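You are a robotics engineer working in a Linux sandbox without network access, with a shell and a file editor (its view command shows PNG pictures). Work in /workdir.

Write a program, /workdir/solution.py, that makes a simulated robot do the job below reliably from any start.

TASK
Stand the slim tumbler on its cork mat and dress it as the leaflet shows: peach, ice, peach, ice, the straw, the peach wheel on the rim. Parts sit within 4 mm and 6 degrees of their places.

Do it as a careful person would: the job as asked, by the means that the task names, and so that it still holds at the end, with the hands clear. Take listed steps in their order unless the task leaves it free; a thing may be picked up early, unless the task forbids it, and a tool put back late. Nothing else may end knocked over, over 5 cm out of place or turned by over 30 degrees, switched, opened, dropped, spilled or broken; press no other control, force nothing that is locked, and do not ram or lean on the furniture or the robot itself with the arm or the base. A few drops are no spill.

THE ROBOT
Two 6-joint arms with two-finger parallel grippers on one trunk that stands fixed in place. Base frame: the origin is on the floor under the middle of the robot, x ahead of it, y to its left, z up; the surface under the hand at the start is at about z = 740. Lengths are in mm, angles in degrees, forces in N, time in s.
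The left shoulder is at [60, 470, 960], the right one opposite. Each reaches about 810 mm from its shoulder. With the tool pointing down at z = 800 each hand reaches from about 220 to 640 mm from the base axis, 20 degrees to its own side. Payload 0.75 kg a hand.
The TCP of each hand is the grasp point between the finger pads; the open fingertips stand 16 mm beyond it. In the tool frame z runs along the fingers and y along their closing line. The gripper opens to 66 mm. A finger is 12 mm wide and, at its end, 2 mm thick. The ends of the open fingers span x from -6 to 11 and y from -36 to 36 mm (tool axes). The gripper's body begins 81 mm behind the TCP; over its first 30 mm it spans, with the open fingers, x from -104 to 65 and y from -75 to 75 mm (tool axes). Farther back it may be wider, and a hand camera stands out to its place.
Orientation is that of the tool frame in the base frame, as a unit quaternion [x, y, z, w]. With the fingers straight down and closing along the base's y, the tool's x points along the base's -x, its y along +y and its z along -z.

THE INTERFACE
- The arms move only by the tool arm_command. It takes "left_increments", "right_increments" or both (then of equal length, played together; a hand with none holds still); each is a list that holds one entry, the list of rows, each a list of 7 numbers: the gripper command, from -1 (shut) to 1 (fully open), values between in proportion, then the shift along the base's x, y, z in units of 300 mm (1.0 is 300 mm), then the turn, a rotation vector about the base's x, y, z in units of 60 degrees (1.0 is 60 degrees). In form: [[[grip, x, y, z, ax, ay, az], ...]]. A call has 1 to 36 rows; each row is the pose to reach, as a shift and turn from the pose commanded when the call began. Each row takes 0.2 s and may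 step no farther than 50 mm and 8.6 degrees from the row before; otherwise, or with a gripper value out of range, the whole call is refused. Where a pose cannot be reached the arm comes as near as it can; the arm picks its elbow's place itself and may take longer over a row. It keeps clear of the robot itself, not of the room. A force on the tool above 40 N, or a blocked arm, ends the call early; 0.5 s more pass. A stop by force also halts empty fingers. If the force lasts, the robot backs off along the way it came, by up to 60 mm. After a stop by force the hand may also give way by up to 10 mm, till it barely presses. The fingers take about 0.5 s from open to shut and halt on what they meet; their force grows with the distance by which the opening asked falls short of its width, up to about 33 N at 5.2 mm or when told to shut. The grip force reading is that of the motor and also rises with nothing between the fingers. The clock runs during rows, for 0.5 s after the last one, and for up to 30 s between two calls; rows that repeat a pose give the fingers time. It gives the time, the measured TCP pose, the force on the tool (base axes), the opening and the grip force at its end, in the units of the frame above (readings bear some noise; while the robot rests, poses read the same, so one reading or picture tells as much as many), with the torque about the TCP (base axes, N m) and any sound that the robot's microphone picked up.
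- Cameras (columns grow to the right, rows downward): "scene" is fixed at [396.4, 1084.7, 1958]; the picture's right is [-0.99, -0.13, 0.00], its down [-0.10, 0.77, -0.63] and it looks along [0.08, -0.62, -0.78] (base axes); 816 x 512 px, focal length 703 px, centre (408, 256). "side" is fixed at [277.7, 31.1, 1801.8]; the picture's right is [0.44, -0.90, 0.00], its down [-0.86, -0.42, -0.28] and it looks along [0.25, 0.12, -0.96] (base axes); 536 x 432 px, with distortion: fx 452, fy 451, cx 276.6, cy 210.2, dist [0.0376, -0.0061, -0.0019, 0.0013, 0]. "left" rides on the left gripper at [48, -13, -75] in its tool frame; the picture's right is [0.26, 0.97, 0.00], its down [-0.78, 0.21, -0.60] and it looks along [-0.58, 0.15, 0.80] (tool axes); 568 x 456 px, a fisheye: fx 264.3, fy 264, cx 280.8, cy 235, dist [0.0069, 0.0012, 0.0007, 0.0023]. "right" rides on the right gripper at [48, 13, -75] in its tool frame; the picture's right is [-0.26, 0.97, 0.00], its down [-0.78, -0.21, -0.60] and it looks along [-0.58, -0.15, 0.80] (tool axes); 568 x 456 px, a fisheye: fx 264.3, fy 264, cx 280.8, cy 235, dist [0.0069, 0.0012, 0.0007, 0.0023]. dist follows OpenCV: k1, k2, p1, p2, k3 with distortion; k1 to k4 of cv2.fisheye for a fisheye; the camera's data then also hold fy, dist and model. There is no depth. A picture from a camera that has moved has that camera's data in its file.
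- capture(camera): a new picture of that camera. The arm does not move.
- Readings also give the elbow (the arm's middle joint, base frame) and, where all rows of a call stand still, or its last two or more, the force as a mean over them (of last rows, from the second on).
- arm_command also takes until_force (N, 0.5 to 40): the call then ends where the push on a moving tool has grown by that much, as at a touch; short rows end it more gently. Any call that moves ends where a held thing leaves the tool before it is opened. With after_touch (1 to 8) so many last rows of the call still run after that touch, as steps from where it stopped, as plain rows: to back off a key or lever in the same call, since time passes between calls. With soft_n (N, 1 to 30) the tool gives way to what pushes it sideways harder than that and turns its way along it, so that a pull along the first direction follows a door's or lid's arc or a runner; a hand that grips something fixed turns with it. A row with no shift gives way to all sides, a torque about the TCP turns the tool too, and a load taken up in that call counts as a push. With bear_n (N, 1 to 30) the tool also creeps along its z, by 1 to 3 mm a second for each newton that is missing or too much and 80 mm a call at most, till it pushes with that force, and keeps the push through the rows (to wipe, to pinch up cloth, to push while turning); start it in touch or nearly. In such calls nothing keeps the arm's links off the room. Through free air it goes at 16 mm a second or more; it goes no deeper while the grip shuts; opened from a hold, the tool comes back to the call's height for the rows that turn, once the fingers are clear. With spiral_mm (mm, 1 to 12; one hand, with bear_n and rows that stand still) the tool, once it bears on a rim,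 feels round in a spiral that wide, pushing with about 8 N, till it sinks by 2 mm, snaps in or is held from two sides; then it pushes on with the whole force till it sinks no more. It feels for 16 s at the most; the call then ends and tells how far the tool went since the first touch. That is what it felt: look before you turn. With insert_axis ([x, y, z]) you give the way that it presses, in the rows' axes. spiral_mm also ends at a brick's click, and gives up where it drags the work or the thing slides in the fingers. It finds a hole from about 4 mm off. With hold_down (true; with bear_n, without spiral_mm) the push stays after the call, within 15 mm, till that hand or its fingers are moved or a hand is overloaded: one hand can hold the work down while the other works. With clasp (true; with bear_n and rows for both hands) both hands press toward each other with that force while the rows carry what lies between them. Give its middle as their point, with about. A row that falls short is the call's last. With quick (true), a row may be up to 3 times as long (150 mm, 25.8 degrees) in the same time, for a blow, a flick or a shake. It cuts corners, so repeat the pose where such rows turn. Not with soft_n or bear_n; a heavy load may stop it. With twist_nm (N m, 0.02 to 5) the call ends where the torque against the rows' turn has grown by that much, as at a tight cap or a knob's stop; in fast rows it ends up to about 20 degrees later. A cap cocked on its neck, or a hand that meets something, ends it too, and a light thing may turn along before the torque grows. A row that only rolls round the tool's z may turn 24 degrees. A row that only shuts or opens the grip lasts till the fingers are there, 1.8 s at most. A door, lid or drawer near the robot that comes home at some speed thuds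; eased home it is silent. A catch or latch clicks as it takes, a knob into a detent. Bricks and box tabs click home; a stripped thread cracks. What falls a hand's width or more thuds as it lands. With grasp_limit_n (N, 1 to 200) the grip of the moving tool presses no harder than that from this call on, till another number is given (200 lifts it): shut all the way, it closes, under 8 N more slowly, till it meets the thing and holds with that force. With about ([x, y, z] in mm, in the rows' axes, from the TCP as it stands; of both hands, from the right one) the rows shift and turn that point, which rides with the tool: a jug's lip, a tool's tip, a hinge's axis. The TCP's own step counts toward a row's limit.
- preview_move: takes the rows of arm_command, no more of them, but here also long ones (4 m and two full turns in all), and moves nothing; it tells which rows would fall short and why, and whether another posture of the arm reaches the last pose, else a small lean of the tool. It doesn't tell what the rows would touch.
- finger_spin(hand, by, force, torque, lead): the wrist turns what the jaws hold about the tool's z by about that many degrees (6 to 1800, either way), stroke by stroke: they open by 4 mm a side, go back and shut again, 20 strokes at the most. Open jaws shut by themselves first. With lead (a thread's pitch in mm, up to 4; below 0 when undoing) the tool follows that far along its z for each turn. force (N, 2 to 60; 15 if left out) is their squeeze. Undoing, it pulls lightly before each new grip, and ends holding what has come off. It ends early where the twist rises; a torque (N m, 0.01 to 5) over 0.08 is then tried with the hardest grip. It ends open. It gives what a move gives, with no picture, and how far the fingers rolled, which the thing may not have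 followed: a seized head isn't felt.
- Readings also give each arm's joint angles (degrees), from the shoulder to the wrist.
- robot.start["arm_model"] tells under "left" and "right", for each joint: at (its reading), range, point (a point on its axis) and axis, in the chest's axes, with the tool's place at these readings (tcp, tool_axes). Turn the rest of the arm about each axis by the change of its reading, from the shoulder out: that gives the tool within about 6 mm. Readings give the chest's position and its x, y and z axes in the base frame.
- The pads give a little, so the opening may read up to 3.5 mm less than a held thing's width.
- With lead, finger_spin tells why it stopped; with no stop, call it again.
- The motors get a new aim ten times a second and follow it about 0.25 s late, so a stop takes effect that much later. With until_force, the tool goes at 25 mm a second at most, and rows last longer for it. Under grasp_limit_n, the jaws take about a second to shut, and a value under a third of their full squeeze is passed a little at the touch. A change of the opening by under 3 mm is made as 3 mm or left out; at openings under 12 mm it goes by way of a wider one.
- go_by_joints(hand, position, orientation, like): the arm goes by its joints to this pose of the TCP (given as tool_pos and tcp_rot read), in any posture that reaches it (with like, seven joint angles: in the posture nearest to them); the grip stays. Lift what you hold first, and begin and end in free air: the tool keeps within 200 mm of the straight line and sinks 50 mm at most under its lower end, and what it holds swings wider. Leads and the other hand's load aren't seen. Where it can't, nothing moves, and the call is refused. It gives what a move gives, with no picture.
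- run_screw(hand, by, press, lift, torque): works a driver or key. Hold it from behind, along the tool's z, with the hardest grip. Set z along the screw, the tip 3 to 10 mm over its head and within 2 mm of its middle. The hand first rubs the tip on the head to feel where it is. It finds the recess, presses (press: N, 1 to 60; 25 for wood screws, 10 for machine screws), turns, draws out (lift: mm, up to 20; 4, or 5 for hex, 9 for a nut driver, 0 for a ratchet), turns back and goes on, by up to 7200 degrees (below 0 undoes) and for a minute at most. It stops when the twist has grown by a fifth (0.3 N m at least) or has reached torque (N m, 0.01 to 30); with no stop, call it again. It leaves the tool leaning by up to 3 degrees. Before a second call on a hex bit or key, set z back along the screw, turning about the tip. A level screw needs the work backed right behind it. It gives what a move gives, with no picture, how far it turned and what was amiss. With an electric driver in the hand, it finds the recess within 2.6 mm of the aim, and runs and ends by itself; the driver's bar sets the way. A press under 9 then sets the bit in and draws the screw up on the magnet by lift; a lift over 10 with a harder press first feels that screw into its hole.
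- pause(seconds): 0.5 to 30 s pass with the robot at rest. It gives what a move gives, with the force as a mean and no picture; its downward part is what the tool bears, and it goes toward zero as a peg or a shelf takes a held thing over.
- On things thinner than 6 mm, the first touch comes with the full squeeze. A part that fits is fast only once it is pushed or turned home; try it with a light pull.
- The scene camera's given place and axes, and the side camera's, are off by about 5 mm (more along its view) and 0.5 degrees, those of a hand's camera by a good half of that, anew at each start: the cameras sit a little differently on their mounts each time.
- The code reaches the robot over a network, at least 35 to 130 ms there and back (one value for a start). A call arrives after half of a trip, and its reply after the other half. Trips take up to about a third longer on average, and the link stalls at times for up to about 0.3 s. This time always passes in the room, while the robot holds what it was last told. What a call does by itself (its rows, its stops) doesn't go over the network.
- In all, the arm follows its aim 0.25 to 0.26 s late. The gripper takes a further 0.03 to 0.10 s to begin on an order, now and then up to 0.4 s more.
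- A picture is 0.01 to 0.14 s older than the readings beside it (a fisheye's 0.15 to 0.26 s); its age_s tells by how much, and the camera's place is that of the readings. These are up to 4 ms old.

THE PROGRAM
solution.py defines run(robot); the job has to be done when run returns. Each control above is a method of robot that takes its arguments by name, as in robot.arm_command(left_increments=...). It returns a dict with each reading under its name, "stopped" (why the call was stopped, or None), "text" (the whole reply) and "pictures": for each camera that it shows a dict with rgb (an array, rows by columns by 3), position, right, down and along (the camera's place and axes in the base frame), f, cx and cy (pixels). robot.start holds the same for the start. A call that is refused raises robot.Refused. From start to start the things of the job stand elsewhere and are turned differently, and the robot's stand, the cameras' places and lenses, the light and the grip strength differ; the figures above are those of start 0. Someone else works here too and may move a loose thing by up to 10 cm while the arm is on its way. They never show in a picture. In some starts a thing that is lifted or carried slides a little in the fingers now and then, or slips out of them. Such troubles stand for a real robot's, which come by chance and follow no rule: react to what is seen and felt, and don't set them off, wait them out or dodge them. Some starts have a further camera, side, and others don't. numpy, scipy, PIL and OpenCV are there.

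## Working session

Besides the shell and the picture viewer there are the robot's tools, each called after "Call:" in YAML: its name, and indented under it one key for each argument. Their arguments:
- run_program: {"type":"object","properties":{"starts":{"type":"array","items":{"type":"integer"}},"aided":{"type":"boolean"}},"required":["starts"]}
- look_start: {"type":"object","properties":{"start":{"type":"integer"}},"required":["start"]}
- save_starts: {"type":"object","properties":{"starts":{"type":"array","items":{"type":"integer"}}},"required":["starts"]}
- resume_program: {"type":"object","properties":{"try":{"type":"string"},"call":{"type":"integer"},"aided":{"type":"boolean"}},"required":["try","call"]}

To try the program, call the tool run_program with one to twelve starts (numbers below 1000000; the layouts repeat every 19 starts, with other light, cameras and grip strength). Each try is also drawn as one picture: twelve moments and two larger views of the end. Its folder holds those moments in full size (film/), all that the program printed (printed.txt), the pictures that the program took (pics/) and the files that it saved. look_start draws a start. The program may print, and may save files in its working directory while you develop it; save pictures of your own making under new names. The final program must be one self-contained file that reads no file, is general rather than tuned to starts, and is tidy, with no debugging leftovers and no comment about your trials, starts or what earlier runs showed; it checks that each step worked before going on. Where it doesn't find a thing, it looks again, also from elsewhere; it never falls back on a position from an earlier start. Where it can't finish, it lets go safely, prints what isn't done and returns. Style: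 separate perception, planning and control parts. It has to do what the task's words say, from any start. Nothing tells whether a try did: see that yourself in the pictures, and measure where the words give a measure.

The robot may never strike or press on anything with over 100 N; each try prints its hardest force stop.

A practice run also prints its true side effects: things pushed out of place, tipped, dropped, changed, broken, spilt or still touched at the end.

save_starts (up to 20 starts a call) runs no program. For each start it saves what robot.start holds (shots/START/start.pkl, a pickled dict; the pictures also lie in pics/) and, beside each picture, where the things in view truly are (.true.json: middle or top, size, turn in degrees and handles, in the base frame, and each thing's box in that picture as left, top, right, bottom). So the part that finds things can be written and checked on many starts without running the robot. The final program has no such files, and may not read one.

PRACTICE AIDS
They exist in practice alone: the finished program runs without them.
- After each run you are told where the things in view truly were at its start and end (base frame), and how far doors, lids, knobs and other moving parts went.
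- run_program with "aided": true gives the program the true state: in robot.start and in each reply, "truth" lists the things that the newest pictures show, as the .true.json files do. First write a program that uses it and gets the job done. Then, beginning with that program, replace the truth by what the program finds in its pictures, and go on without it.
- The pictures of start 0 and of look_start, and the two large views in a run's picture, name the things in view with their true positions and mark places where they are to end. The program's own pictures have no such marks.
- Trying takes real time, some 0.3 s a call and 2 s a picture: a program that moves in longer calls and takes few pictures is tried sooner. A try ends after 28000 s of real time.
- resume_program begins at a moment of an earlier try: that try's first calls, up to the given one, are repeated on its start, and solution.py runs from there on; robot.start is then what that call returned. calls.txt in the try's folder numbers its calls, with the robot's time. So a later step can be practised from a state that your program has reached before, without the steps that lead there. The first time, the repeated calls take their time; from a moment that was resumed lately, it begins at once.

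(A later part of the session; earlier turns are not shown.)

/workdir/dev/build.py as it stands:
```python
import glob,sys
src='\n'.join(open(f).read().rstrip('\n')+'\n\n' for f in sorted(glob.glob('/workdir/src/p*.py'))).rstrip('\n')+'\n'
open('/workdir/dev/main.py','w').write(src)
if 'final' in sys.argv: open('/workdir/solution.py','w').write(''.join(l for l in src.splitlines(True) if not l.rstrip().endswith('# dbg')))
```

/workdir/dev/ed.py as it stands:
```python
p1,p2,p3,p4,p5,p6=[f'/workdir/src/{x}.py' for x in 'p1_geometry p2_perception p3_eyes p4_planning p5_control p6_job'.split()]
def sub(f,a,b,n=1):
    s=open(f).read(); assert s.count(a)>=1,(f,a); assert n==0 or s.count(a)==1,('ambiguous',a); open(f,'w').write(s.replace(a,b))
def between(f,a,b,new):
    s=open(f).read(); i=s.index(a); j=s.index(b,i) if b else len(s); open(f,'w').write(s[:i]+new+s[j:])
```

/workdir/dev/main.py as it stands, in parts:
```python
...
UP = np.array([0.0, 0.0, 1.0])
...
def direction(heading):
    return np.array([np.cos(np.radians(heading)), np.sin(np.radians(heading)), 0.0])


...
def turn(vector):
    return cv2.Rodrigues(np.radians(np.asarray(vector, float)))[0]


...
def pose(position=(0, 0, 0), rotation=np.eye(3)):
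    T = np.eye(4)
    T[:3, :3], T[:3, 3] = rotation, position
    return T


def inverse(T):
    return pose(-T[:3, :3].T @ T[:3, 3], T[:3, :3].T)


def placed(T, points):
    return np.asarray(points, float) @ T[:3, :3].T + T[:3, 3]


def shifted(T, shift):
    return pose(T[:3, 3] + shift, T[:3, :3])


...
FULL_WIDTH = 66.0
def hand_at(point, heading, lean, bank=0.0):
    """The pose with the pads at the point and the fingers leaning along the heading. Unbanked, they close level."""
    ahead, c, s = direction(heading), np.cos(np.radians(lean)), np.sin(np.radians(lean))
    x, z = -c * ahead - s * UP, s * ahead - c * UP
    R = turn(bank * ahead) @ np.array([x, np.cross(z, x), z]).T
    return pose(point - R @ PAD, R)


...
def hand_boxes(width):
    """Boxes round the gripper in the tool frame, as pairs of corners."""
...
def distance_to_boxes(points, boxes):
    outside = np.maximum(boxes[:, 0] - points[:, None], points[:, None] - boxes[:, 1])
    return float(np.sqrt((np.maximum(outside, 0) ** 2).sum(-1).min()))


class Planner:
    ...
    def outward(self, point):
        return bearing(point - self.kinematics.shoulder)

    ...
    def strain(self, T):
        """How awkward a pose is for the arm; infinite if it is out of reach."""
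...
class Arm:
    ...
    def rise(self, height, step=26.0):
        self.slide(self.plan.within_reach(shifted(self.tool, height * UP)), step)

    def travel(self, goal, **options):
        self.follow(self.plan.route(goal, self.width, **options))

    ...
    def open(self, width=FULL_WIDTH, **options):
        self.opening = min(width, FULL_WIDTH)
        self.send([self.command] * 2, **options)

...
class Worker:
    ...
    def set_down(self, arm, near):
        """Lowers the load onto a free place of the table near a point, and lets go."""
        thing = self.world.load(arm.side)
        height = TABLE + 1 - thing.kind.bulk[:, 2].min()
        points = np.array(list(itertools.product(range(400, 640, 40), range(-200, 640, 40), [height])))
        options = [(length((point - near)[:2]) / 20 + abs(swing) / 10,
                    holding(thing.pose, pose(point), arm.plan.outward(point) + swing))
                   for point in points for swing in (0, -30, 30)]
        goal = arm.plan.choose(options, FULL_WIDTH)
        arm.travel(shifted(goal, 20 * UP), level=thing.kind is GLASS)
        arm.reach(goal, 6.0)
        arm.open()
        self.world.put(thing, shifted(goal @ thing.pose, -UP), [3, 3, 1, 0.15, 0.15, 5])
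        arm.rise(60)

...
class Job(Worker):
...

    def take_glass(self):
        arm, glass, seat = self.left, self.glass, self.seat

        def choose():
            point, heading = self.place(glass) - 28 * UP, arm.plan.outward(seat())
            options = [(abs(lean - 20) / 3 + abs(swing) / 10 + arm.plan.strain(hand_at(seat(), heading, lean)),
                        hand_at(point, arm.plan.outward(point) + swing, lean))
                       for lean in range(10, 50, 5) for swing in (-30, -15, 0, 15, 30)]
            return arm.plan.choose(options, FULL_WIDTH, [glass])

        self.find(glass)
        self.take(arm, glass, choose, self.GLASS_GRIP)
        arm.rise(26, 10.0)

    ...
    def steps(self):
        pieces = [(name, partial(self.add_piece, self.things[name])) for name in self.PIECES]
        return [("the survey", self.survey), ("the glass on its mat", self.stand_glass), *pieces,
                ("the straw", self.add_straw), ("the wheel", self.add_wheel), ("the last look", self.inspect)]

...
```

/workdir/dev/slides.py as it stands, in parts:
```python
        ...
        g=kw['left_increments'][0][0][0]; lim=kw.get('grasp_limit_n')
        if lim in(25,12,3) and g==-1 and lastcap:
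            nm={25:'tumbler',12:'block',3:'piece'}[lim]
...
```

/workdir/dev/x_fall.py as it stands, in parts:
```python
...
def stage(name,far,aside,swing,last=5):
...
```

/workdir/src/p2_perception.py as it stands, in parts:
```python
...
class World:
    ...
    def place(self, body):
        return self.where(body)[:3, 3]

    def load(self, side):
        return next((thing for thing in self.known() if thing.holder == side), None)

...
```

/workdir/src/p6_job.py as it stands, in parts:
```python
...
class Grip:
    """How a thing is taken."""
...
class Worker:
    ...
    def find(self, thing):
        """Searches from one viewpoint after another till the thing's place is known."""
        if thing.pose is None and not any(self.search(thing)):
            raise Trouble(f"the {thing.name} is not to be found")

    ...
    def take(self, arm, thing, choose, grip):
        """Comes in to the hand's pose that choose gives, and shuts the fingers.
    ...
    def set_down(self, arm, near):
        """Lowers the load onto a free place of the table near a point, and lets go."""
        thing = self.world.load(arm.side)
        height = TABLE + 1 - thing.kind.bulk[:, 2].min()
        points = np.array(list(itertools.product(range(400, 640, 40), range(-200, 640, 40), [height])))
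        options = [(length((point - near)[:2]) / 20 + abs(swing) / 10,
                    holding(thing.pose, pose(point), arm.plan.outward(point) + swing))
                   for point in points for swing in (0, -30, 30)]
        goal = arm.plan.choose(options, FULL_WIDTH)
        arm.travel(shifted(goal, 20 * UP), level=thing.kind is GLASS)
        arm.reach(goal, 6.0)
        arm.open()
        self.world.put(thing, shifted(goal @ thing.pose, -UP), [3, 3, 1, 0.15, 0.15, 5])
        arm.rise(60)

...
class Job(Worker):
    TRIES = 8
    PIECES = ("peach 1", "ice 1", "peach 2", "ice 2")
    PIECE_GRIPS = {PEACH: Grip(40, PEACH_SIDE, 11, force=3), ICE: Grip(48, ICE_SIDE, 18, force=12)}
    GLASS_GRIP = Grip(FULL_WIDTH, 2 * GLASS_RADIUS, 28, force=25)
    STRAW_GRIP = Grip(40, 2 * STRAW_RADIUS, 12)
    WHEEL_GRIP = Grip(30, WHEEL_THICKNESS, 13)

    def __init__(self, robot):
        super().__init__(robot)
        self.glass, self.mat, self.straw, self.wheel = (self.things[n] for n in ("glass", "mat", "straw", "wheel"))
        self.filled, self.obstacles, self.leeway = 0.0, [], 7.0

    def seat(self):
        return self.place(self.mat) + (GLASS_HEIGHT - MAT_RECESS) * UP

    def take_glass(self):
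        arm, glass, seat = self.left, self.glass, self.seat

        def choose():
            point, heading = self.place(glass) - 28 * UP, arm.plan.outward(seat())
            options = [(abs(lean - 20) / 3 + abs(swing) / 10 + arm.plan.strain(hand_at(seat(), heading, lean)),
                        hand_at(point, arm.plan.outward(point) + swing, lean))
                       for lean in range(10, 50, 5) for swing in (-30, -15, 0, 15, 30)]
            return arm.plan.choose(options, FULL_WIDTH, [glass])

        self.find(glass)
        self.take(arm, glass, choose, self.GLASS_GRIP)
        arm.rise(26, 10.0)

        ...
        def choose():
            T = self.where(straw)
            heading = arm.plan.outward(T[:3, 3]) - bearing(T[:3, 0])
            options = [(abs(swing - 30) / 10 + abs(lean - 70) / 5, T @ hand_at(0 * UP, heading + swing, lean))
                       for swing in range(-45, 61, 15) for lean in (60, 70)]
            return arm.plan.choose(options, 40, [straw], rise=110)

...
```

```bash
cd /workdir && python - <<'E'
import sys; sys.path.insert(0,'dev')
from ed import *
sub(p6,"GLASS_GRIP = Grip(FULL_WIDTH, 2 * GLASS_RADIUS, 28, force=25)","GLASS_GRIP = Grip(FULL_WIDTH, 2 * GLASS_RADIUS, 44, force=32)")
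between(p6,"            point, heading = self.place(glass) - 28 * UP","        self.find(glass)\n        self.take(arm, glass",'''            rim, heading, deepest = self.place(glass), arm.plan.outward(seat()), self.GLASS_GRIP.depth
            costs = {lean: abs(lean - 20) / 3 + arm.plan.strain(hand_at(seat(), heading, lean))
                     for lean in range(10, 50, 5)}
            options = [(cost + abs(swing) / 10 + higher / 2,
                        hand_at(rim + (higher - deepest) * UP, arm.plan.outward(rim) + swing, lean))
                       for lean, cost in costs.items() for swing in (-30, -15, 0, 15, 30) for higher in (0, 16)]
            return arm.plan.choose(options, FULL_WIDTH, [glass])

''')
sub(p6,"arm.travel(shifted(goal, 20 * UP), level=thing.kind is GLASS)","arm.travel(shifted(goal, 20 * UP), level=thing.kind is GLASS, step=14.0)")
E
grep -n "for height in (0, 60)" -B6 -A8 src/p6_job.py
```

```text
258-        arm.reach(over_seat(3.5), 3.0)
259-        arm.slide(over_seat(-1.5), 3.0)
260-        foot = placed(self.where(glass), -GLASS_HEIGHT * UP)
261-        arm.open()
262-        self.world.put(glass, pose([*foot[:2], seat()[2]]), [2, 2, 1, 0.15, 0.15, 0])
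263-        self.world.loosen(mat.span, [1.5, 1.5, 0, 0, 0, 0])
264:        for height in (0, 60):
265-            arm.rise(height, 14.0)
266-            self.confirm(arm, glass)
267-            self.world.measure_foot(self.eyes.picture)
268-        print("glass offset", self.place(glass) - seat())  # dbg
269-        if self.glass_offset() > 1.8 + 0.3 * self.attempt:
270-            raise Trouble("the glass is not in the middle of its mat")
271-
272-    def find_glass(self):
```

```bash
cd /workdir && python - <<'E'
import sys; sys.path.insert(0,'dev')
from ed import *
sub(p6,"for height in (0, 60):","for height in (0, 75):")
sub(p6,"[3, 3, 1, 0.15, 0.15, 5])\n        arm.rise(60)","[3, 3, 1, 0.15, 0.15, 5])\n        arm.rise(75, 14.0)")
E
python dev/build.py; awk 'length>120' dev/main.py | grep -v dbg; cat > solution.py <<'F'
import sys; sys.path.insert(0,'/workdir/dev')
import harness
def entry(r):
    import main as m
    job=m.Job(r); steps=job.steps; job.steps=lambda:steps()[:2]; job.run()
def run(robot): harness.run(robot,entry)
F
cat dev/gh.py dev/go.py | head -40
```

```text
import sys,pickle,glob,numpy as np
for d in sorted(sum([glob.glob(f'/workdir/runs/{a}*') for a in sys.argv[1:]],[])):
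    try: st,log=pickle.load(open(d+'/log.pkl','rb'))
    except: continue
    o=[];prev=None
    for k,(n,kw,r) in enumerate(log):
        if isinstance(r,tuple) or n!='capture': continue
        T={t['name']:t for t in r.get('truth') or []}
        g,m=T.get('slim sugared tumbler'),T.get('rimmed cork mat')
        if g and m:
            c=np.array(g['centre'])-m['centre']
            if np.hypot(*c[:2])<12:
                x=f"({c[0]:.0f},{c[1]:.0f},{g['centre'][2]-825:.0f})t{g['tilt']}"
                if x!=prev: o.append(f"{k+1}:{x}")
                prev=x
    print(d[14:],' '.join(o[:40]))
import sys,pickle,glob,re,numpy as np
for d in sorted(sum([glob.glob(f'/workdir/runs/{a}_*') for a in sys.argv[1:]],[])):
    st,log=pickle.load(open(d+'/log.pkl','rb'))
    def truth(k):
        for n,kw,r in log[:k][::-1]:
            if n=='capture':
                T={t['name']:t for t in r['truth']}
                if 'rimmed cork mat' in T and 'slim sugared tumbler' in T:
                    return (np.array(T['slim sugared tumbler']['centre'])-T['rimmed cork mat']['centre'])[:2].astype(int).tolist()
    o=[]
    for l in open(d+'/dbg.txt'):
        k=re.match(r'\[(\d+)\] glass offset \[(.*)\]',l)
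        if k: o.append('%s est(%s) true%s'%(k[1],','.join(k[2].split()[:2]),truth(int(k[1]))))
    ks=sorted(int(f.split('_')[-1][:-4]) for f in glob.glob(d+'/state_*.pkl'))
    print(d[14:],' | '.join(o),' steps',' '.join('%d,%d'%tuple(truth(k)) for k in ks[2:]))
    del log
```

Call:
run_program:
  starts: [7,1,2,4,10,12]
  aided: true

```text
start 7: the program ran to its end; ended at 98 s after 87 calls; force stops 0; side effects: none; picture: runs/078_start7/film.png
truly, at the start (base frame, mm): rimmed cork mat middle [543.0, 218.0, 745.0], turned -120.0 degrees; slim sugared tumbler middle [612.0, 392.0, 820.0], turned -141.0 degrees; peach piece middle [388.0, 139.0, 764.0], turned -111.0 degrees; ice block middle [515.0, 537.0, 760.0], turned -92.0 degrees; peach piece middle [405.0, 74.0, 764.0], turned -131.0 degrees; ice block middle [504.0, 479.0, 760.0], turned -106.0 degrees; peach wheel middle [351.0, 37.0, 786.0], turned -123.0 degrees; striped straw middle [469.0, -64.0, 841.0], turned -137.0 degrees; garnish board middle [378.0, 79.0, 761.0], turned -123.0 degrees; wooden straw stand middle [469.0, -61.0, 765.0], turned -137.0 degrees; steel ice pan middle [512.0, 509.0, 746.0], turned -100.0 degrees
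truly, at the end (base frame, mm): rimmed cork mat middle [543.0, 218.0, 745.0], turned -120.0 degrees; slim sugared tumbler middle [543.0, 217.0, 825.0], turned -163.0 degrees; peach piece middle [388.0, 139.0, 764.0], turned -111.0 degrees; ice block middle [515.0, 537.0, 760.0], turned -92.0 degrees; peach piece middle [405.0, 74.0, 764.0], turned -131.0 degrees; ice block middle [504.0, 479.0, 760.0], turned -106.0 degrees; peach wheel middle [351.0, 37.0, 786.0], turned -123.0 degrees; striped straw middle [469.0, -64.0, 841.0], turned -137.0 degrees; steel ice pan middle [512.0, 509.0, 746.0], turned -100.0 degrees; peach cube middle [349.0, -548.0, 753.0], turned -105.0 degrees; cocktail cherry middle [396.0, -561.0, 753.0], turned -78.0 degrees; square fruit dish middle [366.0, -579.0, 746.0], turned -105.0 degrees; peach cube middle [384.0, -609.0, 753.0], turned -87.0 degrees; wooden straw stand middle [469.0, -61.0, 765.0], turned -137.0 degrees
[45] Trying again, as the glass is not in the middle of its mat.
calls 87 pics 22 cpu 6

start 1: the program ran to its end; ended at 96 s after 88 calls; force stops 0; side effects: none; picture: runs/078_start1/film.png
truly, at the start (base frame, mm): rimmed cork mat middle [581.0, 267.0, 745.0], turned -120.0 degrees; slim sugared tumbler middle [449.0, 379.0, 820.0], turned -112.0 degrees; peach piece middle [429.0, 144.0, 764.0], turned -115.0 degrees; ice block middle [605.0, 595.0, 760.0], turned -78.0 degrees; peach piece middle [442.0, 78.0, 764.0], turned -135.0 degrees; ice block middle [609.0, 535.0, 760.0], turned -92.0 degrees; peach wheel middle [387.0, 45.0, 786.0], turned -127.0 degrees; striped straw middle [571.0, -100.0, 841.0], turned -68.0 degrees; garnish board middle [416.0, 85.0, 761.0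], turned -127.0 degrees; wooden straw stand middle [568.0, -100.0, 765.0], turned -68.0 degrees; steel ice pan middle [610.0, 567.0, 746.0], turned -86.0 degrees
truly, at the end (base frame, mm): rimmed cork mat middle [580.0, 267.0, 745.0], turned -120.0 degrees; slim sugared tumbler middle [580.0, 268.0, 825.0], turned -121.0 degrees; peach piece middle [429.0, 144.0, 764.0], turned -115.0 degrees; ice block middle [605.0, 595.0, 760.0], turned -78.0 degrees; peach piece middle [442.0, 78.0, 764.0], turned -135.0 degrees; ice block middle [609.0, 535.0, 760.0], turned -92.0 degrees; peach wheel middle [387.0, 45.0, 786.0], turned -127.0 degrees; striped straw middle [571.0, -100.0, 841.0], turned -68.0 degrees; peach cube middle [349.0, -549.0, 753.0], turned -105.0 degrees; cocktail cherry middle [396.0, -561.0, 753.0], turned -78.0 degrees; steel ice pan middle [610.0, 567.0, 746.0], turned -86.0 degrees; square fruit dish middle [366.0, -579.0, 746.0], turned -105.0 degrees; peach cube middle [383.0, -609.0, 753.0], turned -87.0 degrees; wooden straw stand middle [568.0, -100.0, 765.0], turned -68.0 degrees
[43] Trying again, as the glass is not in the middle of its mat.
calls 88 pics 22 cpu 6

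start 2: the program ran to its end; ended at 54 s after 41 calls; force stops 0; side effects: none; picture: runs/078_start2/film.png
truly, at the start (base frame, mm): rimmed cork mat middle [547.0, 239.0, 745.0], turned -102.0 degrees; slim sugared tumbler middle [469.0, 361.0, 820.0], turned -86.0 degrees; peach piece middle [451.0, 75.0, 764.0], turned -128.0 degrees; ice block middle [571.0, 510.0, 760.0], turned -110.0 degrees; peach piece middle [449.0, 8.0, 764.0], turned -148.0 degrees; ice block middle [543.0, 458.0, 760.0], turned -124.0 degrees; peach wheel middle [387.0, -12.0, 786.0], turned -140.0 degrees; striped straw middle [626.0, -135.0, 841.0], turned -140.0 degrees; steel ice pan middle [559.0, 484.0, 746.0], turned -118.0 degrees; garnish board middle [425.0, 20.0, 761.0], turned -140.0 degrees
truly, at the end (base frame, mm): rimmed cork mat middle [547.0, 239.0, 745.0], turned -102.0 degrees; slim sugared tumbler middle [547.0, 239.0, 825.0], turned -97.0 degrees; peach piece middle [451.0, 75.0, 764.0], turned -128.0 degrees; ice block middle [571.0, 510.0, 760.0], turned -110.0 degrees; peach piece middle [449.0, 8.0, 764.0], turned -148.0 degrees; ice block middle [543.0, 458.0, 760.0], turned -124.0 degrees; peach wheel middle [387.0, -12.0, 786.0], turned -140.0 degrees; striped straw middle [626.0, -135.0, 841.0], turned -140.0 degrees; steel ice pan middle [559.0, 484.0, 746.0], turned -118.0 degrees; peach cube middle [349.0, -549.0, 753.0], turned -105.0 degrees; cocktail cherry middle [396.0, -561.0, 753.0], turned -78.0 degrees; square fruit dish middle [366.0, -579.0, 746.0], turned -105.0 degrees; peach cube middle [383.0, -609.0, 753.0], turned -87.0 degrees; wooden straw stand middle [626.0, -132.0, 765.0], turned -140.0 degrees
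calls 41 pics 12 cpu 5

start 4: the program ran to its end; ended at 81 s after 72 calls; force stops 0; side effects: none; picture: runs/078_start4/film.png
truly, at the start (base frame, mm): rimmed cork mat middle [574.0, 240.0, 745.0], turned -114.0 degrees; slim sugared tumbler middle [684.0, 384.0, 820.0], turned -123.0 degrees; peach piece middle [458.0, 144.0, 764.0], turned -99.0 degrees; ice block middle [592.0, 536.0, 760.0], turned -95.0 degrees; peach piece middle [489.0, 84.0, 764.0], turned -119.0 degrees; ice block middle [578.0, 479.0, 760.0], turned -109.0 degrees; peach wheel middle [444.0, 37.0, 786.0], turned -111.0 degrees; striped straw middle [574.0, -179.0, 841.0], turned -74.0 degrees; garnish board middle [462.0, 84.0, 761.0], turned -111.0 degrees; wooden straw stand middle [571.0, -178.0, 765.0], turned -74.0 degrees; steel ice pan middle [587.0, 508.0, 746.0], turned -103.0 degrees
truly, at the end (base frame, mm): rimmed cork mat middle [574.0, 240.0, 745.0], turned -114.0 degrees; slim sugared tumbler middle [574.0, 239.0, 825.0], turned -139.0 degrees; peach piece middle [458.0, 144.0, 764.0], turned -99.0 degrees; ice block middle [592.0, 536.0, 760.0], turned -95.0 degrees; peach piece middle [489.0, 84.0, 764.0], turned -119.0 degrees; ice block middle [578.0, 479.0, 760.0], turned -109.0 degrees; peach wheel middle [444.0, 37.0, 786.0], turned -111.0 degrees; striped straw middle [574.0, -179.0, 841.0], turned -74.0 degrees; steel ice pan middle [587.0, 508.0, 746.0], turned -103.0 degrees; peach cube middle [349.0, -548.0, 753.0], turned -105.0 degrees; cocktail cherry middle [396.0, -561.0, 753.0], turned -78.0 degrees; wooden straw stand middle [571.0, -178.0, 765.0], turned -74.0 degrees; square fruit dish middle [366.0, -579.0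, 746.0], turned -105.0 degrees; peach cube middle [384.0, -609.0, 753.0], turned -87.0 degrees
[36] Trying again, as the glass is not in the middle of its mat.
calls 72 pics 22 cpu 6

start 10: the program ran to its end; ended at 93 s after 82 calls; force stops 0; side effects: none; picture: runs/078_start10/film.png
truly, at the start (base frame, mm): rimmed cork mat middle [575.0, 218.0, 745.0], turned -111.0 degrees; slim sugared tumbler middle [532.0, 345.0, 820.0], turned -105.0 degrees; peach piece middle [401.0, 129.0, 764.0], turned -113.0 degrees; ice block middle [593.0, 538.0, 760.0], turned -76.0 degrees; peach piece middle [417.0, 63.0, 764.0], turned -133.0 degrees; ice block middle [598.0, 479.0, 760.0], turned -90.0 degrees; peach wheel middle [362.0, 28.0, 786.0], turned -125.0 degrees; striped straw middle [542.0, -103.0, 841.0], turned -85.0 degrees; garnish board middle [391.0, 69.0, 761.0], turned -125.0 degrees; wooden straw stand middle [539.0, -102.0, 765.0], turned -85.0 degrees; steel ice pan middle [598.0, 511.0, 746.0], turned -84.0 degrees
truly, at the end (base frame, mm): rimmed cork mat middle [575.0, 218.0, 745.0], turned -111.0 degrees; slim sugared tumbler middle [573.0, 219.0, 825.0], turned -117.0 degrees; peach piece middle [401.0, 129.0, 764.0], turned -113.0 degrees; ice block middle [593.0, 538.0, 760.0], turned -76.0 degrees; peach piece middle [417.0, 63.0, 764.0], turned -133.0 degrees; ice block middle [598.0, 479.0, 760.0], turned -90.0 degrees; peach wheel middle [362.0, 28.0, 786.0], turned -125.0 degrees; striped straw middle [542.0, -103.0, 841.0], turned -85.0 degrees; peach cube middle [349.0, -549.0, 753.0], turned -105.0 degrees; cocktail cherry middle [396.0, -561.0, 753.0], turned -78.0 degrees; steel ice pan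 middle [598.0, 511.0, 746.0], turned -84.0 degrees; square fruit dish middle [366.0, -579.0, 746.0], turned -105.0 degrees; peach cube middle [383.0, -609.0, 753.0], turned -87.0 degrees; wooden straw stand middle [539.0, -102.0, 765.0], turned -85.0 degrees
[42] Trying again, as the glass is not in the middle of its mat.
calls 82 pics 22 cpu 5

start 12: the program ran to its end; ended at 95 s after 86 calls; force stops 0; side effects: none; picture: runs/078_start12/film.png
truly, at the start (base frame, mm): rimmed cork mat middle [584.0, 279.0, 745.0], turned -128.0 degrees; slim sugared tumbler middle [686.0, 398.0, 820.0], turned -130.0 degrees; peach piece middle [391.0, 105.0, 764.0], turned -99.0 degrees; ice block middle [719.0, 579.0, 760.0], turned -120.0 degrees; peach piece middle [422.0, 45.0, 764.0], turned -119.0 degrees; ice block middle [682.0, 533.0, 760.0], turned -134.0 degrees; peach wheel middle [378.0, -2.0, 786.0], turned -111.0 degrees; striped straw middle [597.0, -68.0, 841.0], turned -66.0 degrees; garnish board middle [395.0, 44.0, 761.0], turned -111.0 degrees; wooden straw stand middle [594.0, -67.0, 765.0], turned -66.0 degrees; steel ice pan middle [703.0, 555.0, 746.0], turned -128.0 degrees
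truly, at the end (base frame, mm): rimmed cork mat middle [584.0, 279.0, 745.0], turned -128.0 degrees; slim sugared tumbler middle [585.0, 279.0, 825.0], turned -143.0 degrees; peach piece middle [391.0, 105.0, 764.0], turned -99.0 degrees; ice block middle [719.0, 579.0, 760.0], turned -120.0 degrees; peach piece middle [422.0, 45.0, 764.0], turned -119.0 degrees; ice block middle [682.0, 533.0, 760.0], turned -134.0 degrees; peach wheel middle [378.0, -2.0, 786.0], turned -111.0 degrees; striped straw middle [597.0, -68.0, 841.0], turned -66.0 degrees; peach cube middle [349.0, -548.0, 753.0], turned -105.0 degrees; cocktail cherry middle [396.0, -561.0, 753.0], turned -78.0 degrees; square fruit dish middle [366.0, -579.0, 746.0], turned -105.0 degrees; peach cube middle [384.0, -609.0, 753.0], turned -87.0 degrees; steel ice pan middle [703.0, 555.0, 746.0], turned -128.0 degrees; wooden straw stand middle [594.0, -67.0, 765.0], turned -66.0 degrees
[42] Trying again, as the glass is not in the middle of its mat.
calls 86 pics 22 cpu 5
```

```bash
cd /workdir/dev && python gh.py 078; grep -h "offset\|took" ../runs/078_*/dbg.txt | tr '\n' ';'; echo; python gh.py 070 | cut -c1-170; sed -i 's/lim in(25,12,3)/lim in(32,25,12,3)/; s/{25:/{32:"tumbler",25:/' slides.py; python slides.py 078; python - <<'E'
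import pickle,numpy as np,cv2
ims=[]
for run in ('078_start7','078_start10','070_start13'):
    st,log=pickle.load(open(f'../runs/{run}/log.pkl','rb')); held=[]
    for k,(n,kw,r) in enumerate(log,1):
        if n!='capture': last=r
        elif k<46 and k>15 and last['left_finger_force']>15: held.append((k,r))
    k,r=held[-1]; im=np.ascontiguousarray(r['pictures']['left']['rgb'][:,:,::-1]); cv2.putText(im,run+' '+str(k),(5,20),0,.7,(255,255,255),2); ims.append(im)
cv2.imwrite('../tmp/a.png',np.hstack(ims))
E
```

```text
078_start1 22:(1,-1,14)t1 28:(0,0,12)t1 30:(1,0,9)t1 41:(-3,0,0)t0 60:(-4,1,18)t1 62:(1,0,25)t0 66:(1,0,13)t1 70:(0,0,8)t1 82:(0,1,0)t0
078_start10 19:(-1,-1,20)t1 24:(-1,1,13)t1 26:(-1,1,8)t1 40:(1,1,0)t0 55:(0,1,20)t1 57:(1,1,24)t1 64:(-1,1,13)t1 68:(-1,1,8)t1 76:(-2,1,0)t0
078_start12 23:(1,0,22)t0 26:(2,-1,13)t1 30:(1,0,7)t1 40:(1,0,0)t0 61:(-1,3,21)t0 63:(-1,-1,24)t1 67:(2,0,13)t1 71:(2,-1,8)t0 80:(1,0,0)t0
078_start2 19:(2,2,17)t1 21:(1,0,13)t1 29:(1,-1,9)t1 35:(0,0,0)t0
078_start4 18:(3,-1,24)t0 21:(1,0,13)t1 25:(1,-1,7)t0 34:(1,-1,0)t0 49:(0,-1,20)t0 51:(-2,0,22)t1 54:(0,0,13)t0 59:(-1,-1,8)t1 66:(0,-1,0)t0
078_start7 24:(3,-1,25)t0 28:(2,-1,13)t0 34:(1,-1,7)t0 43:(1,0,0)t0 66:(0,1,21)t1 68:(1,-1,22)t0 71:(1,-1,13)t0 73:(1,-1,9)t0 81:(0,-1,0)t0
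[18] took glass off [-0.4 -0.8  0.8] width 57.1;[43] glass offset [-2.   0.7  0.1];[58] took glass off [0.8 0.1 0.8] width 56.9;[84] glass offset [ 1.4  0.7 -0.2];[15] took glass off [0.4 0.4 1.4] width 57.6;[42] glass offset [ 2.4  0.5 -0.4];[53] took glass off [-0.2 -0.6 -0.3] width 57.6;[78] glass offset [-0.8  1.2 -0.2];[19] took glass off [-0.2 -0.3 -0.1] width 57.7;[42] glass offset [2.1 0.6 0. ];[59] took glass off [-0.2  0.1 -0.9] width 57.7;[82] glass offset [1.7 0.4 0.3];[15] took glass off [0.4 0.  0.8] width 57.5;[37] glass offset [-0.2 -0.6  0.2];[14] took glass off [-0.6  0.3 -0.3] width 57.1;[36] glass offset [ 2.5 -0.8 -0.1];[47] took glass off [-0.9  0.2 -0.7] width 57.1;[68] glass offset [ 1.4 -0.2 -0.1];[20] took glass off [-0.   0.6  1.3] width 57.1;[45] glass offset [ 1.7  0.8 -0.1];[64] took glass off [ 0.5  0.3 -0.8] width 57.1;[83] glass offset [-0.2 -0.6  0.1];
070_start11 19:(2,-2,26)t1 22:(1,0,12)t1 29:(1,-1,8)t1 36:(0,0,0)t0 188:(-4,2,0)t0 205:(-5,2,18)t0 207:(1,-1,25)t0 210:(1,-1,14)t1 212:(1,-1,9)t1 221:(0,-1,0)t0
070_start13 21:(1,0,25)t0 25:(0,-1,13)t1 29:(1,-1,9)t1 37:(1,-1,0)t0 86:(1,-2,0)t0
070_start16 21:(1,0,21)t1 23:(0,0,14)t1 25:(0,0,9)t0 32:(0,-1,0)t0 72:(0,-2,0)t0
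070_start2 18:(3,0,19)t1 21:(1,-1,15)t1 25:(1,-1,10)t1 34:(2,-1,0)t0 52:(0,0,20)t0 54:(1,-1,24)t0 59:(0,0,15)t1 62:(1,-1,8)t1 71:(-1,0,0)t0 107:(-1,-1,0)t0
070_start7 23:(3,1,12)t1 26:(2,-1,12)t0 29:(1,0,7)t0 37:(2,0,0)t0
078_start1 t1 t1
078_start10 t1 t1
078_start12 t2 t1
078_start2 t1
078_start4 t1 t1
078_start7 t1 t2
```

View /workdir/tmp/a.png

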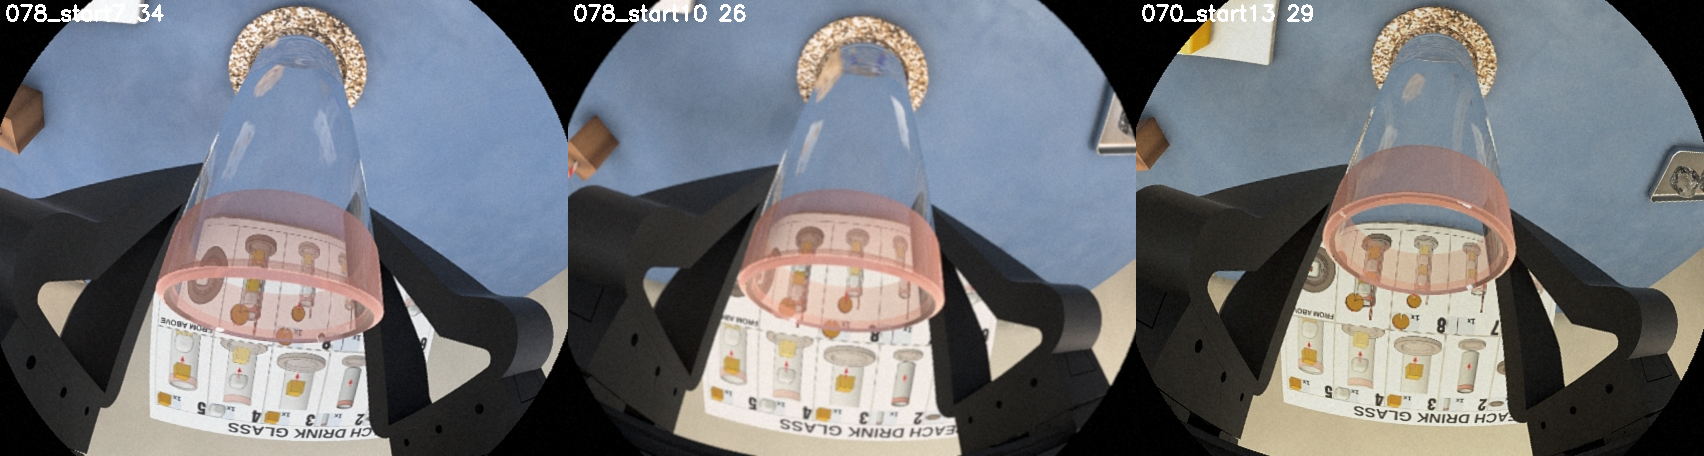

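```bash
cd /workdir && python dev/go.py 068 069 070 | sed 's/ steps.*//' | tr '\n' ';'; sed -i 's/for height in (0, 75):/for height in (16, 60):/' src/p6_job.py && python dev/build.py
```

```text
068_start1 42 est(-2.6,2.2) true[-3, 2] | 74 est(1.,-0.1) true[1, 0] ;068_start10 42 est(-1.,2.2) true[-2, 2] | 79 est(1.8,0.3) true[1, 1] ;068_start2 40 est(0.2,-1.7) true[1, -1] ;068_start3 43 est(0.8,0.5) true[0, 0] | 171 est(0.1,-0.6) true[0, -1] ;068_start5 35 est(0.6,-1.7) true[-1, -1] ;068_start6 39 est(0.5,-0.6) true[0, -1] ;068_start8 42 est(0.2,-0.2) true[0, 0] ;068_start9 35 est(-1.,-0.7) true[-2, -1] ;069_start0 35 est(0.,1.5) true[-1, 2] | 718 est(-1.4,1.1) true[-1, 1] ;069_start12 50 est(-0.,2.2) true[-1, 2] | 99 est(1.4,0.2) true[0, 0] | 497 est(0.,0.7) true[0, 0] ;069_start14 48 est(0.9,-1.6) true[0, -1] | 584 est(-0.5,-1.6) true[0, -1] ;069_start4 39 est(1.7,1.5) true[0, 1] | 77 est(-0.2,0.4) true[-1, 0] | 516 est(-0.8,0.5) true[-1, 0] ;069_start5 39 est(0.9,-1.6) true[0, -1] | 73 est(-0.7,-0.7) true[-2, 0] | 499 est(-1.5,-0.2) true[-2, 0] ;069_start9 44 est(-0.4,0.4) true[-2, 0] | 487 est(-0.3,0.6) true[-1, 0] ;070_start11 38 est(0.8,-0.) true[0, 0] | 223 est(1.,-0.9) true[0, -1] ;070_start13 39 est(1.5,-0.9) true[1, -1] ;070_start16 34 est(0.8,-0.4) true[0, -1] ;070_start2 36 est(1.9,-1.3) true[2, -1] | 73 est(-1.3,-0.) true[-1, 0] ;070_start7 39 est(1.3,0.9) true[2, 0] ;
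```

Call:
run_program:
  starts: [7,4,10,12]
  aided: true

```text
start 7: the program ran to its end; ended at 55 s after 42 calls; force stops 0; side effects: none; picture: runs/079_start7/film.png
truly, at the start (base frame, mm): rimmed cork mat middle [543.0, 218.0, 745.0], turned -120.0 degrees; slim sugared tumbler middle [612.0, 392.0, 820.0], turned -141.0 degrees; peach piece middle [388.0, 139.0, 764.0], turned -111.0 degrees; ice block middle [515.0, 537.0, 760.0], turned -92.0 degrees; peach piece middle [405.0, 74.0, 764.0], turned -131.0 degrees; ice block middle [504.0, 479.0, 760.0], turned -106.0 degrees; peach wheel middle [351.0, 37.0, 786.0], turned -123.0 degrees; striped straw middle [469.0, -64.0, 841.0], turned -137.0 degrees; garnish board middle [378.0, 79.0, 761.0], turned -123.0 degrees; wooden straw stand middle [469.0, -61.0, 765.0], turned -137.0 degrees; steel ice pan middle [512.0, 509.0, 746.0], turned -100.0 degrees
truly, at the end (base frame, mm): rimmed cork mat middle [543.0, 218.0, 745.0], turned -120.0 degrees; slim sugared tumbler middle [544.0, 217.0, 825.0], turned -161.0 degrees; peach piece middle [388.0, 139.0, 764.0], turned -111.0 degrees; ice block middle [515.0, 537.0, 760.0], turned -92.0 degrees; peach piece middle [405.0, 74.0, 764.0], turned -131.0 degrees; ice block middle [504.0, 479.0, 760.0], turned -106.0 degrees; peach wheel middle [351.0, 37.0, 786.0], turned -123.0 degrees; striped straw middle [469.0, -64.0, 841.0], turned -137.0 degrees; steel ice pan middle [512.0, 509.0, 746.0], turned -100.0 degrees; peach cube middle [349.0, -548.0, 753.0], turned -105.0 degrees; cocktail cherry middle [396.0, -561.0, 753.0], turned -78.0 degrees; square fruit dish middle [366.0, -579.0, 746.0], turned -105.0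 degrees; peach cube middle [384.0, -609.0, 753.0], turned -87.0 degrees; wooden straw stand middle [469.0, -61.0, 765.0], turned -137.0 degrees
calls 42 pics 12 cpu 5

start 4: the program ran to its end; ended at 53 s after 42 calls; force stops 0; side effects: none; picture: runs/079_start4/film.png
truly, at the start (base frame, mm): rimmed cork mat middle [574.0, 240.0, 745.0], turned -114.0 degrees; slim sugared tumbler middle [684.0, 384.0, 820.0], turned -123.0 degrees; peach piece middle [458.0, 144.0, 764.0], turned -99.0 degrees; ice block middle [592.0, 536.0, 760.0], turned -95.0 degrees; peach piece middle [489.0, 84.0, 764.0], turned -119.0 degrees; ice block middle [578.0, 479.0, 760.0], turned -109.0 degrees; peach wheel middle [444.0, 37.0, 786.0], turned -111.0 degrees; striped straw middle [574.0, -179.0, 841.0], turned -74.0 degrees; garnish board middle [462.0, 84.0, 761.0], turned -111.0 degrees; wooden straw stand middle [571.0, -178.0, 765.0], turned -74.0 degrees; steel ice pan middle [587.0, 508.0, 746.0], turned -103.0 degrees
truly, at the end (base frame, mm): rimmed cork mat middle [574.0, 240.0, 745.0], turned -114.0 degrees; slim sugared tumbler middle [573.0, 240.0, 825.0], turned -139.0 degrees; peach piece middle [458.0, 144.0, 764.0], turned -99.0 degrees; ice block middle [592.0, 536.0, 760.0], turned -95.0 degrees; peach piece middle [489.0, 84.0, 764.0], turned -119.0 degrees; ice block middle [578.0, 479.0, 760.0], turned -109.0 degrees; peach wheel middle [444.0, 37.0, 786.0], turned -111.0 degrees; striped straw middle [574.0, -179.0, 841.0], turned -74.0 degrees; steel ice pan middle [587.0, 508.0, 746.0], turned -103.0 degrees; peach cube middle [349.0, -548.0, 753.0], turned -105.0 degrees; cocktail cherry middle [396.0, -561.0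, 753.0], turned -78.0 degrees; wooden straw stand middle [571.0, -178.0, 765.0], turned -74.0 degrees; square fruit dish middle [366.0, -579.0, 746.0], turned -105.0 degrees; peach cube middle [384.0, -609.0, 753.0], turned -87.0 degrees
calls 42 pics 12 cpu 5

start 10: the program ran to its end; ended at 50 s after 39 calls; force stops 0; side effects: none; picture: runs/079_start10/film.png
truly, at the start (base frame, mm): rimmed cork mat middle [575.0, 218.0, 745.0], turned -111.0 degrees; slim sugared tumbler middle [532.0, 345.0, 820.0], turned -105.0 degrees; peach piece middle [401.0, 129.0, 764.0], turned -113.0 degrees; ice block middle [593.0, 538.0, 760.0], turned -76.0 degrees; peach piece middle [417.0, 63.0, 764.0], turned -133.0 degrees; ice block middle [598.0, 479.0, 760.0], turned -90.0 degrees; peach wheel middle [362.0, 28.0, 786.0], turned -125.0 degrees; striped straw middle [542.0, -103.0, 841.0], turned -85.0 degrees; garnish board middle [391.0, 69.0, 761.0], turned -125.0 degrees; wooden straw stand middle [539.0, -102.0, 765.0], turned -85.0 degrees; steel ice pan middle [598.0, 511.0, 746.0], turned -84.0 degrees
truly, at the end (base frame, mm): rimmed cork mat middle [575.0, 218.0, 745.0], turned -111.0 degrees; slim sugared tumbler middle [575.0, 218.0, 825.0], turned -117.0 degrees; peach piece middle [401.0, 129.0, 764.0], turned -113.0 degrees; ice block middle [593.0, 538.0, 760.0], turned -76.0 degrees; peach piece middle [417.0, 63.0, 764.0], turned -133.0 degrees; ice block middle [598.0, 479.0, 760.0], turned -90.0 degrees; peach wheel middle [362.0, 28.0, 786.0], turned -125.0 degrees; striped straw middle [542.0, -103.0, 841.0], turned -85.0 degrees; peach cube middle [349.0, -549.0, 753.0], turned -105.0 degrees; cocktail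 cherry middle [396.0, -561.0, 753.0], turned -78.0 degrees; steel ice pan middle [598.0, 511.0, 746.0], turned -84.0 degrees; square fruit dish middle [366.0, -579.0, 746.0], turned -105.0 degrees; peach cube middle [383.0, -609.0, 753.0], turned -87.0 degrees; wooden straw stand middle [539.0, -102.0, 765.0], turned -85.0 degrees
calls 39 pics 12 cpu 4

start 12: the program ran to its end; ended at 97 s after 88 calls; force stops 0; side effects: none; picture: runs/079_start12/film.png
truly, at the start (base frame, mm): rimmed cork mat middle [584.0, 279.0, 745.0], turned -128.0 degrees; slim sugared tumbler middle [686.0, 398.0, 820.0], turned -130.0 degrees; peach piece middle [391.0, 105.0, 764.0], turned -99.0 degrees; ice block middle [719.0, 579.0, 760.0], turned -120.0 degrees; peach piece middle [422.0, 45.0, 764.0], turned -119.0 degrees; ice block middle [682.0, 533.0, 760.0], turned -134.0 degrees; peach wheel middle [378.0, -2.0, 786.0], turned -111.0 degrees; striped straw middle [597.0, -68.0, 841.0], turned -66.0 degrees; garnish board middle [395.0, 44.0, 761.0], turned -111.0 degrees; wooden straw stand middle [594.0, -67.0, 765.0], turned -66.0 degrees; steel ice pan middle [703.0, 555.0, 746.0], turned -128.0 degrees
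truly, at the end (base frame, mm): rimmed cork mat middle [584.0, 279.0, 745.0], turned -128.0 degrees; slim sugared tumbler middle [584.0, 280.0, 825.0], turned -144.0 degrees; peach piece middle [391.0, 105.0, 764.0], turned -99.0 degrees; ice block middle [719.0, 579.0, 760.0], turned -120.0 degrees; peach piece middle [422.0, 45.0, 764.0], turned -119.0 degrees; ice block middle [682.0, 533.0, 760.0], turned -134.0 degrees; peach wheel middle [378.0, -2.0, 786.0], turned -111.0 degrees; striped straw middle [597.0, -68.0, 841.0], turned -66.0 degrees; peach cube middle [349.0, -548.0, 753.0], turned -105.0 degrees; cocktail cherry middle [396.0, -561.0, 753.0], turned -78.0 degrees; square fruit dish middle [366.0, -579.0, 746.0], turned -105.0 degrees; peach cube middle [384.0, -609.0, 753.0], turned -87.0 degrees; wooden straw stand middle [594.0, -67.0, 765.0], turned -66.0 degrees; steel ice pan middle [703.0, 555.0, 746.0], turned -128.0 degrees
[42] Trying again, as the glass is not in the middle of its mat.
calls 88 pics 22 cpu 6
```

```bash
cd /workdir && cat > tmp/f3.py <<'E'
import sys; sys.path.insert(0,'/workdir/dev')
from fall import *
rim=W.place(job.glass); out=plan.outward(rim)
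for depth in (28,44):
  for lean in (20,30):
    T=m.hand_at(rim-depth*m.UP,out,lean); rows=[[],[]]
    for side in range(0,181,20):
        d=m.direction(out+side)
        for row,kind,P in((rows[0],m.STRAW,m.pose(rim+21*d-51*m.UP)),(rows[1],m.WHEEL,m.pose(rim+27.3*d+4*m.UP,m.turn((out+side)*m.UP)))):
            row.append(round(m.distance_to_boxes(m.placed(m.inverse(T)@P,kind.bulk),m.hand_boxes(58))))
    print(depth,lean,'straw',rows[0],'wheel',rows[1])
E
python tmp/f3.py
```

```text
28 20 straw [28, 21, 14, 8, 6, 6, 8, 13, 17, 16] wheel [24, 19, 11, 2, 0, 0, 0, 0, 8, 14]
28 30 straw [29, 22, 15, 8, 6, 6, 8, 13, 18, 18] wheel [24, 20, 13, 4, 0, 0, 0, 0, 6, 16]
44 20 straw [16, 15, 14, 8, 6, 6, 5, 3, 2, 1] wheel [24, 19, 12, 2, 0, 0, 0, 0, 6, 5]
44 30 straw [25, 22, 15, 8, 6, 6, 8, 6, 5, 4] wheel [24, 21, 15, 6, 0, 0, 0, 0, 6, 12]
```

```bash
cd /workdir && python - <<'E'
import sys; sys.path.insert(0,'dev')
from ed import *
between(p6,"    def take_glass(self):","        self.find(glass)\n        self.take(arm, glass",'''    def take_glass(self):
        """Grips the glass deeply, in case it slides. A straw that may stand in it leaves less room for that."""
        arm, glass, seat = self.left, self.glass, self.seat
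        grip = self.GLASS_GRIP if self.straw.last_pose is None else replace(self.GLASS_GRIP, depth=28)

        def choose():
            point, heading = self.place(glass) - grip.depth * UP, arm.plan.outward(seat())
            options = [(abs(lean - 20) / 3 + abs(swing) / 10 + arm.plan.strain(hand_at(seat(), heading, lean)),
                        hand_at(point, arm.plan.outward(point) + swing, lean))
                       for lean in range(10, 50, 5) for swing in (-30, -15, 0, 15, 30)]
            return arm.plan.choose(options, FULL_WIDTH, [glass])

''')
sub(p6,"self.take(arm, glass, choose, self.GLASS_GRIP)","self.take(arm, glass, choose, grip)")
E
python dev/build.py; awk 'length>120' dev/main.py | grep -v dbg; cat > solution.py <<'F'
import sys; sys.path.insert(0,'/workdir/dev')
import harness,x_fall
def run(robot): harness.run(robot,x_fall.stage('peach 1',85,5,-25,3))
F
```

```text
(no output)
```

Call:
run_program:
  starts: [3,7]
  aided: true

```text
start 3: the program ran to its end; ended at 301 s after 224 calls; force stops 0; side effects: none; picture: runs/080_start3/film.png
truly, at the start (base frame, mm): rimmed cork mat middle [563.0, 213.0, 745.0], turned -118.0 degrees; slim sugared tumbler middle [519.0, 400.0, 820.0], turned -82.0 degrees; peach piece middle [405.0, 117.0, 764.0], turned -127.0 degrees; ice block middle [598.0, 549.0, 760.0], turned -62.0 degrees; peach piece middle [403.0, 49.0, 764.0], turned -147.0 degrees; ice block middle [618.0, 493.0, 760.0], turned -76.0 degrees; peach wheel middle [342.0, 29.0, 786.0], turned -139.0 degrees; striped straw middle [495.0, -83.0, 841.0], turned -134.0 degrees; garnish board middle [380.0, 62.0, 761.0], turned -139.0 degrees; wooden straw stand middle [494.0, -80.0, 765.0], turned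 -134.0 degrees
truly, at the end (base frame, mm): rimmed cork mat middle [563.0, 213.0, 745.0], turned -118.0 degrees; slim sugared tumbler middle [565.0, 212.0, 825.0], turned -109.0 degrees; peach piece middle [405.0, 117.0, 764.0], turned -127.0 degrees; ice block middle [598.0, 549.0, 760.0], turned -62.0 degrees; peach piece middle [564.0, 213.0, 773.0], turned -13.0 degrees; ice block middle [618.0, 493.0, 760.0], turned -76.0 degrees; peach wheel middle [342.0, 29.0, 786.0], turned -139.0 degrees; striped straw middle [495.0, -83.0, 841.0], turned -134.0 degrees; peach cube middle [349.0, -549.0, 753.0], turned -105.0 degrees; cocktail cherry middle [396.0, -561.0, 753.0], turned -78.0 degrees; steel ice pan middle [610.0, 523.0, 746.0], turned -70.0 degrees; square fruit dish middle [366.0, -579.0, 746.0], turned -105.0 degrees; peach cube middle [383.0, -609.0, 753.0], turned -87.0 degrees; wooden straw stand middle [494.0, -80.0, 765.0], turned -134.0 degrees
[178] Trying again, as the glass is not in the middle of its mat.
calls 224 pics 56 cpu 19

start 7: the program ran to its end; ended at 299 s after 219 calls; force stops 0; side effects: none; picture: runs/080_start7/film.png
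truly, at the start (base frame, mm): rimmed cork mat middle [543.0, 218.0, 745.0], turned -120.0 degrees; slim sugared tumbler middle [612.0, 392.0, 820.0], turned -141.0 degrees; peach piece middle [388.0, 139.0, 764.0], turned -111.0 degrees; ice block middle [515.0, 537.0, 760.0], turned -92.0 degrees; peach piece middle [405.0, 74.0, 764.0], turned -131.0 degrees; ice block middle [504.0, 479.0, 760.0], turned -106.0 degrees; peach wheel middle [351.0, 37.0, 786.0], turned -123.0 degrees; striped straw middle [469.0, -64.0, 841.0], turned -137.0 degrees; garnish board middle [378.0, 79.0, 761.0], turned -123.0 degrees; wooden straw stand middle [469.0, -61.0, 765.0], turned -137.0 degrees; steel ice pan middle [512.0, 509.0, 746.0], turned -100.0 degrees
truly, at the end (base frame, mm): rimmed cork mat middle [543.0, 218.0, 745.0], turned -120.0 degrees; slim sugared tumbler middle [545.0, 217.0, 825.0], turned -163.0 degrees; peach piece middle [388.0, 139.0, 764.0], turned -111.0 degrees; ice block middle [515.0, 537.0, 760.0], turned -92.0 degrees; peach piece middle [551.0, 217.0, 773.0], turned -24.0 degrees; ice block middle [504.0, 479.0, 760.0], turned -106.0 degrees; peach wheel middle [351.0, 37.0, 786.0], turned -123.0 degrees; striped straw middle [469.0, -64.0, 841.0], turned -137.0 degrees; steel ice pan middle [512.0, 509.0, 746.0], turned -100.0 degrees; peach cube middle [349.0, -548.0, 753.0], turned -105.0 degrees; cocktail cherry middle [396.0, -561.0, 753.0], turned -78.0 degrees; square fruit dish middle [366.0, -579.0, 746.0], turned -105.0 degrees; peach cube middle [384.0, -609.0, 753.0], turned -87.0 degrees; wooden straw stand middle [469.0, -61.0, 765.0], turned -137.0 degrees
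[154] slid? glass True
[169] Trying again, as the glass is not in the middle of its mat.
calls 219 pics 55 cpu 19
```

```bash
cd /workdir/dev && python slides.py 080; python gh.py 080; grep -h "offset\|took\|slid" ../runs/080_*/dbg.txt | tr '\n' ';'
```

```text
080_start3 53:(0,0,19)t1 58:(1,0,13)t1 62:(0,0,7)t1 70:(0,0,0)t0 103:(-3,1,20)t1 160:(-5,3,11)t1 162:(0,0,9)t1 167:(1,0,8)t1 176:(1,0,0)t0 220:(2,-1,0)t0
080_start7 53:(4,-3,23)t0 57:(2,0,12)t1 60:(2,-1,8)t1 71:(2,0,0)t0 100:(0,2,22)t1 154:(1,1,9)t1 158:(1,0,13)t1 161:(1,-1,8)t0 167:(2,-1,0)t0
[26] took peach 1 off [-0.1  0.4 -0.9] width 25.6;[49] took glass off [ 0.   0.6 -0.2] width 57.6;[72] glass offset [ 0.7  0.3 -0.2];[101] took glass off [0.3 0.5 0.2] width 57.6;[134] took peach 1 off [-0.8  0.6 -0.1] width 25.9;[156] took glass off [-0.   0.1 -1.7] width 57.2;[178] glass offset [ 2.  -0.  -0.3];[196] took peach 1 off [ 0.  -0.2  0.5] width 25.9;[23] took peach 1 off [0.9 0.2 0.7] width 26.7;[49] took glass off [ 0.1  0.6 -0.2] width 57.1;[73] glass offset [ 1.4 -0.   0.3];[98] took glass off [0.3 0.2 0.9] width 57.1;[127] took peach 1 off [ 1.  -0.4  1.5] width 26.9;[150] took glass off [-0.6  0.2 -0.7] width 57.1;[154] slid? glass True;[169] glass offset [ 1.9 -0.5  0.1];[192] took peach 1 off [-1.   1.1 -0.4] width 26.9;
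```

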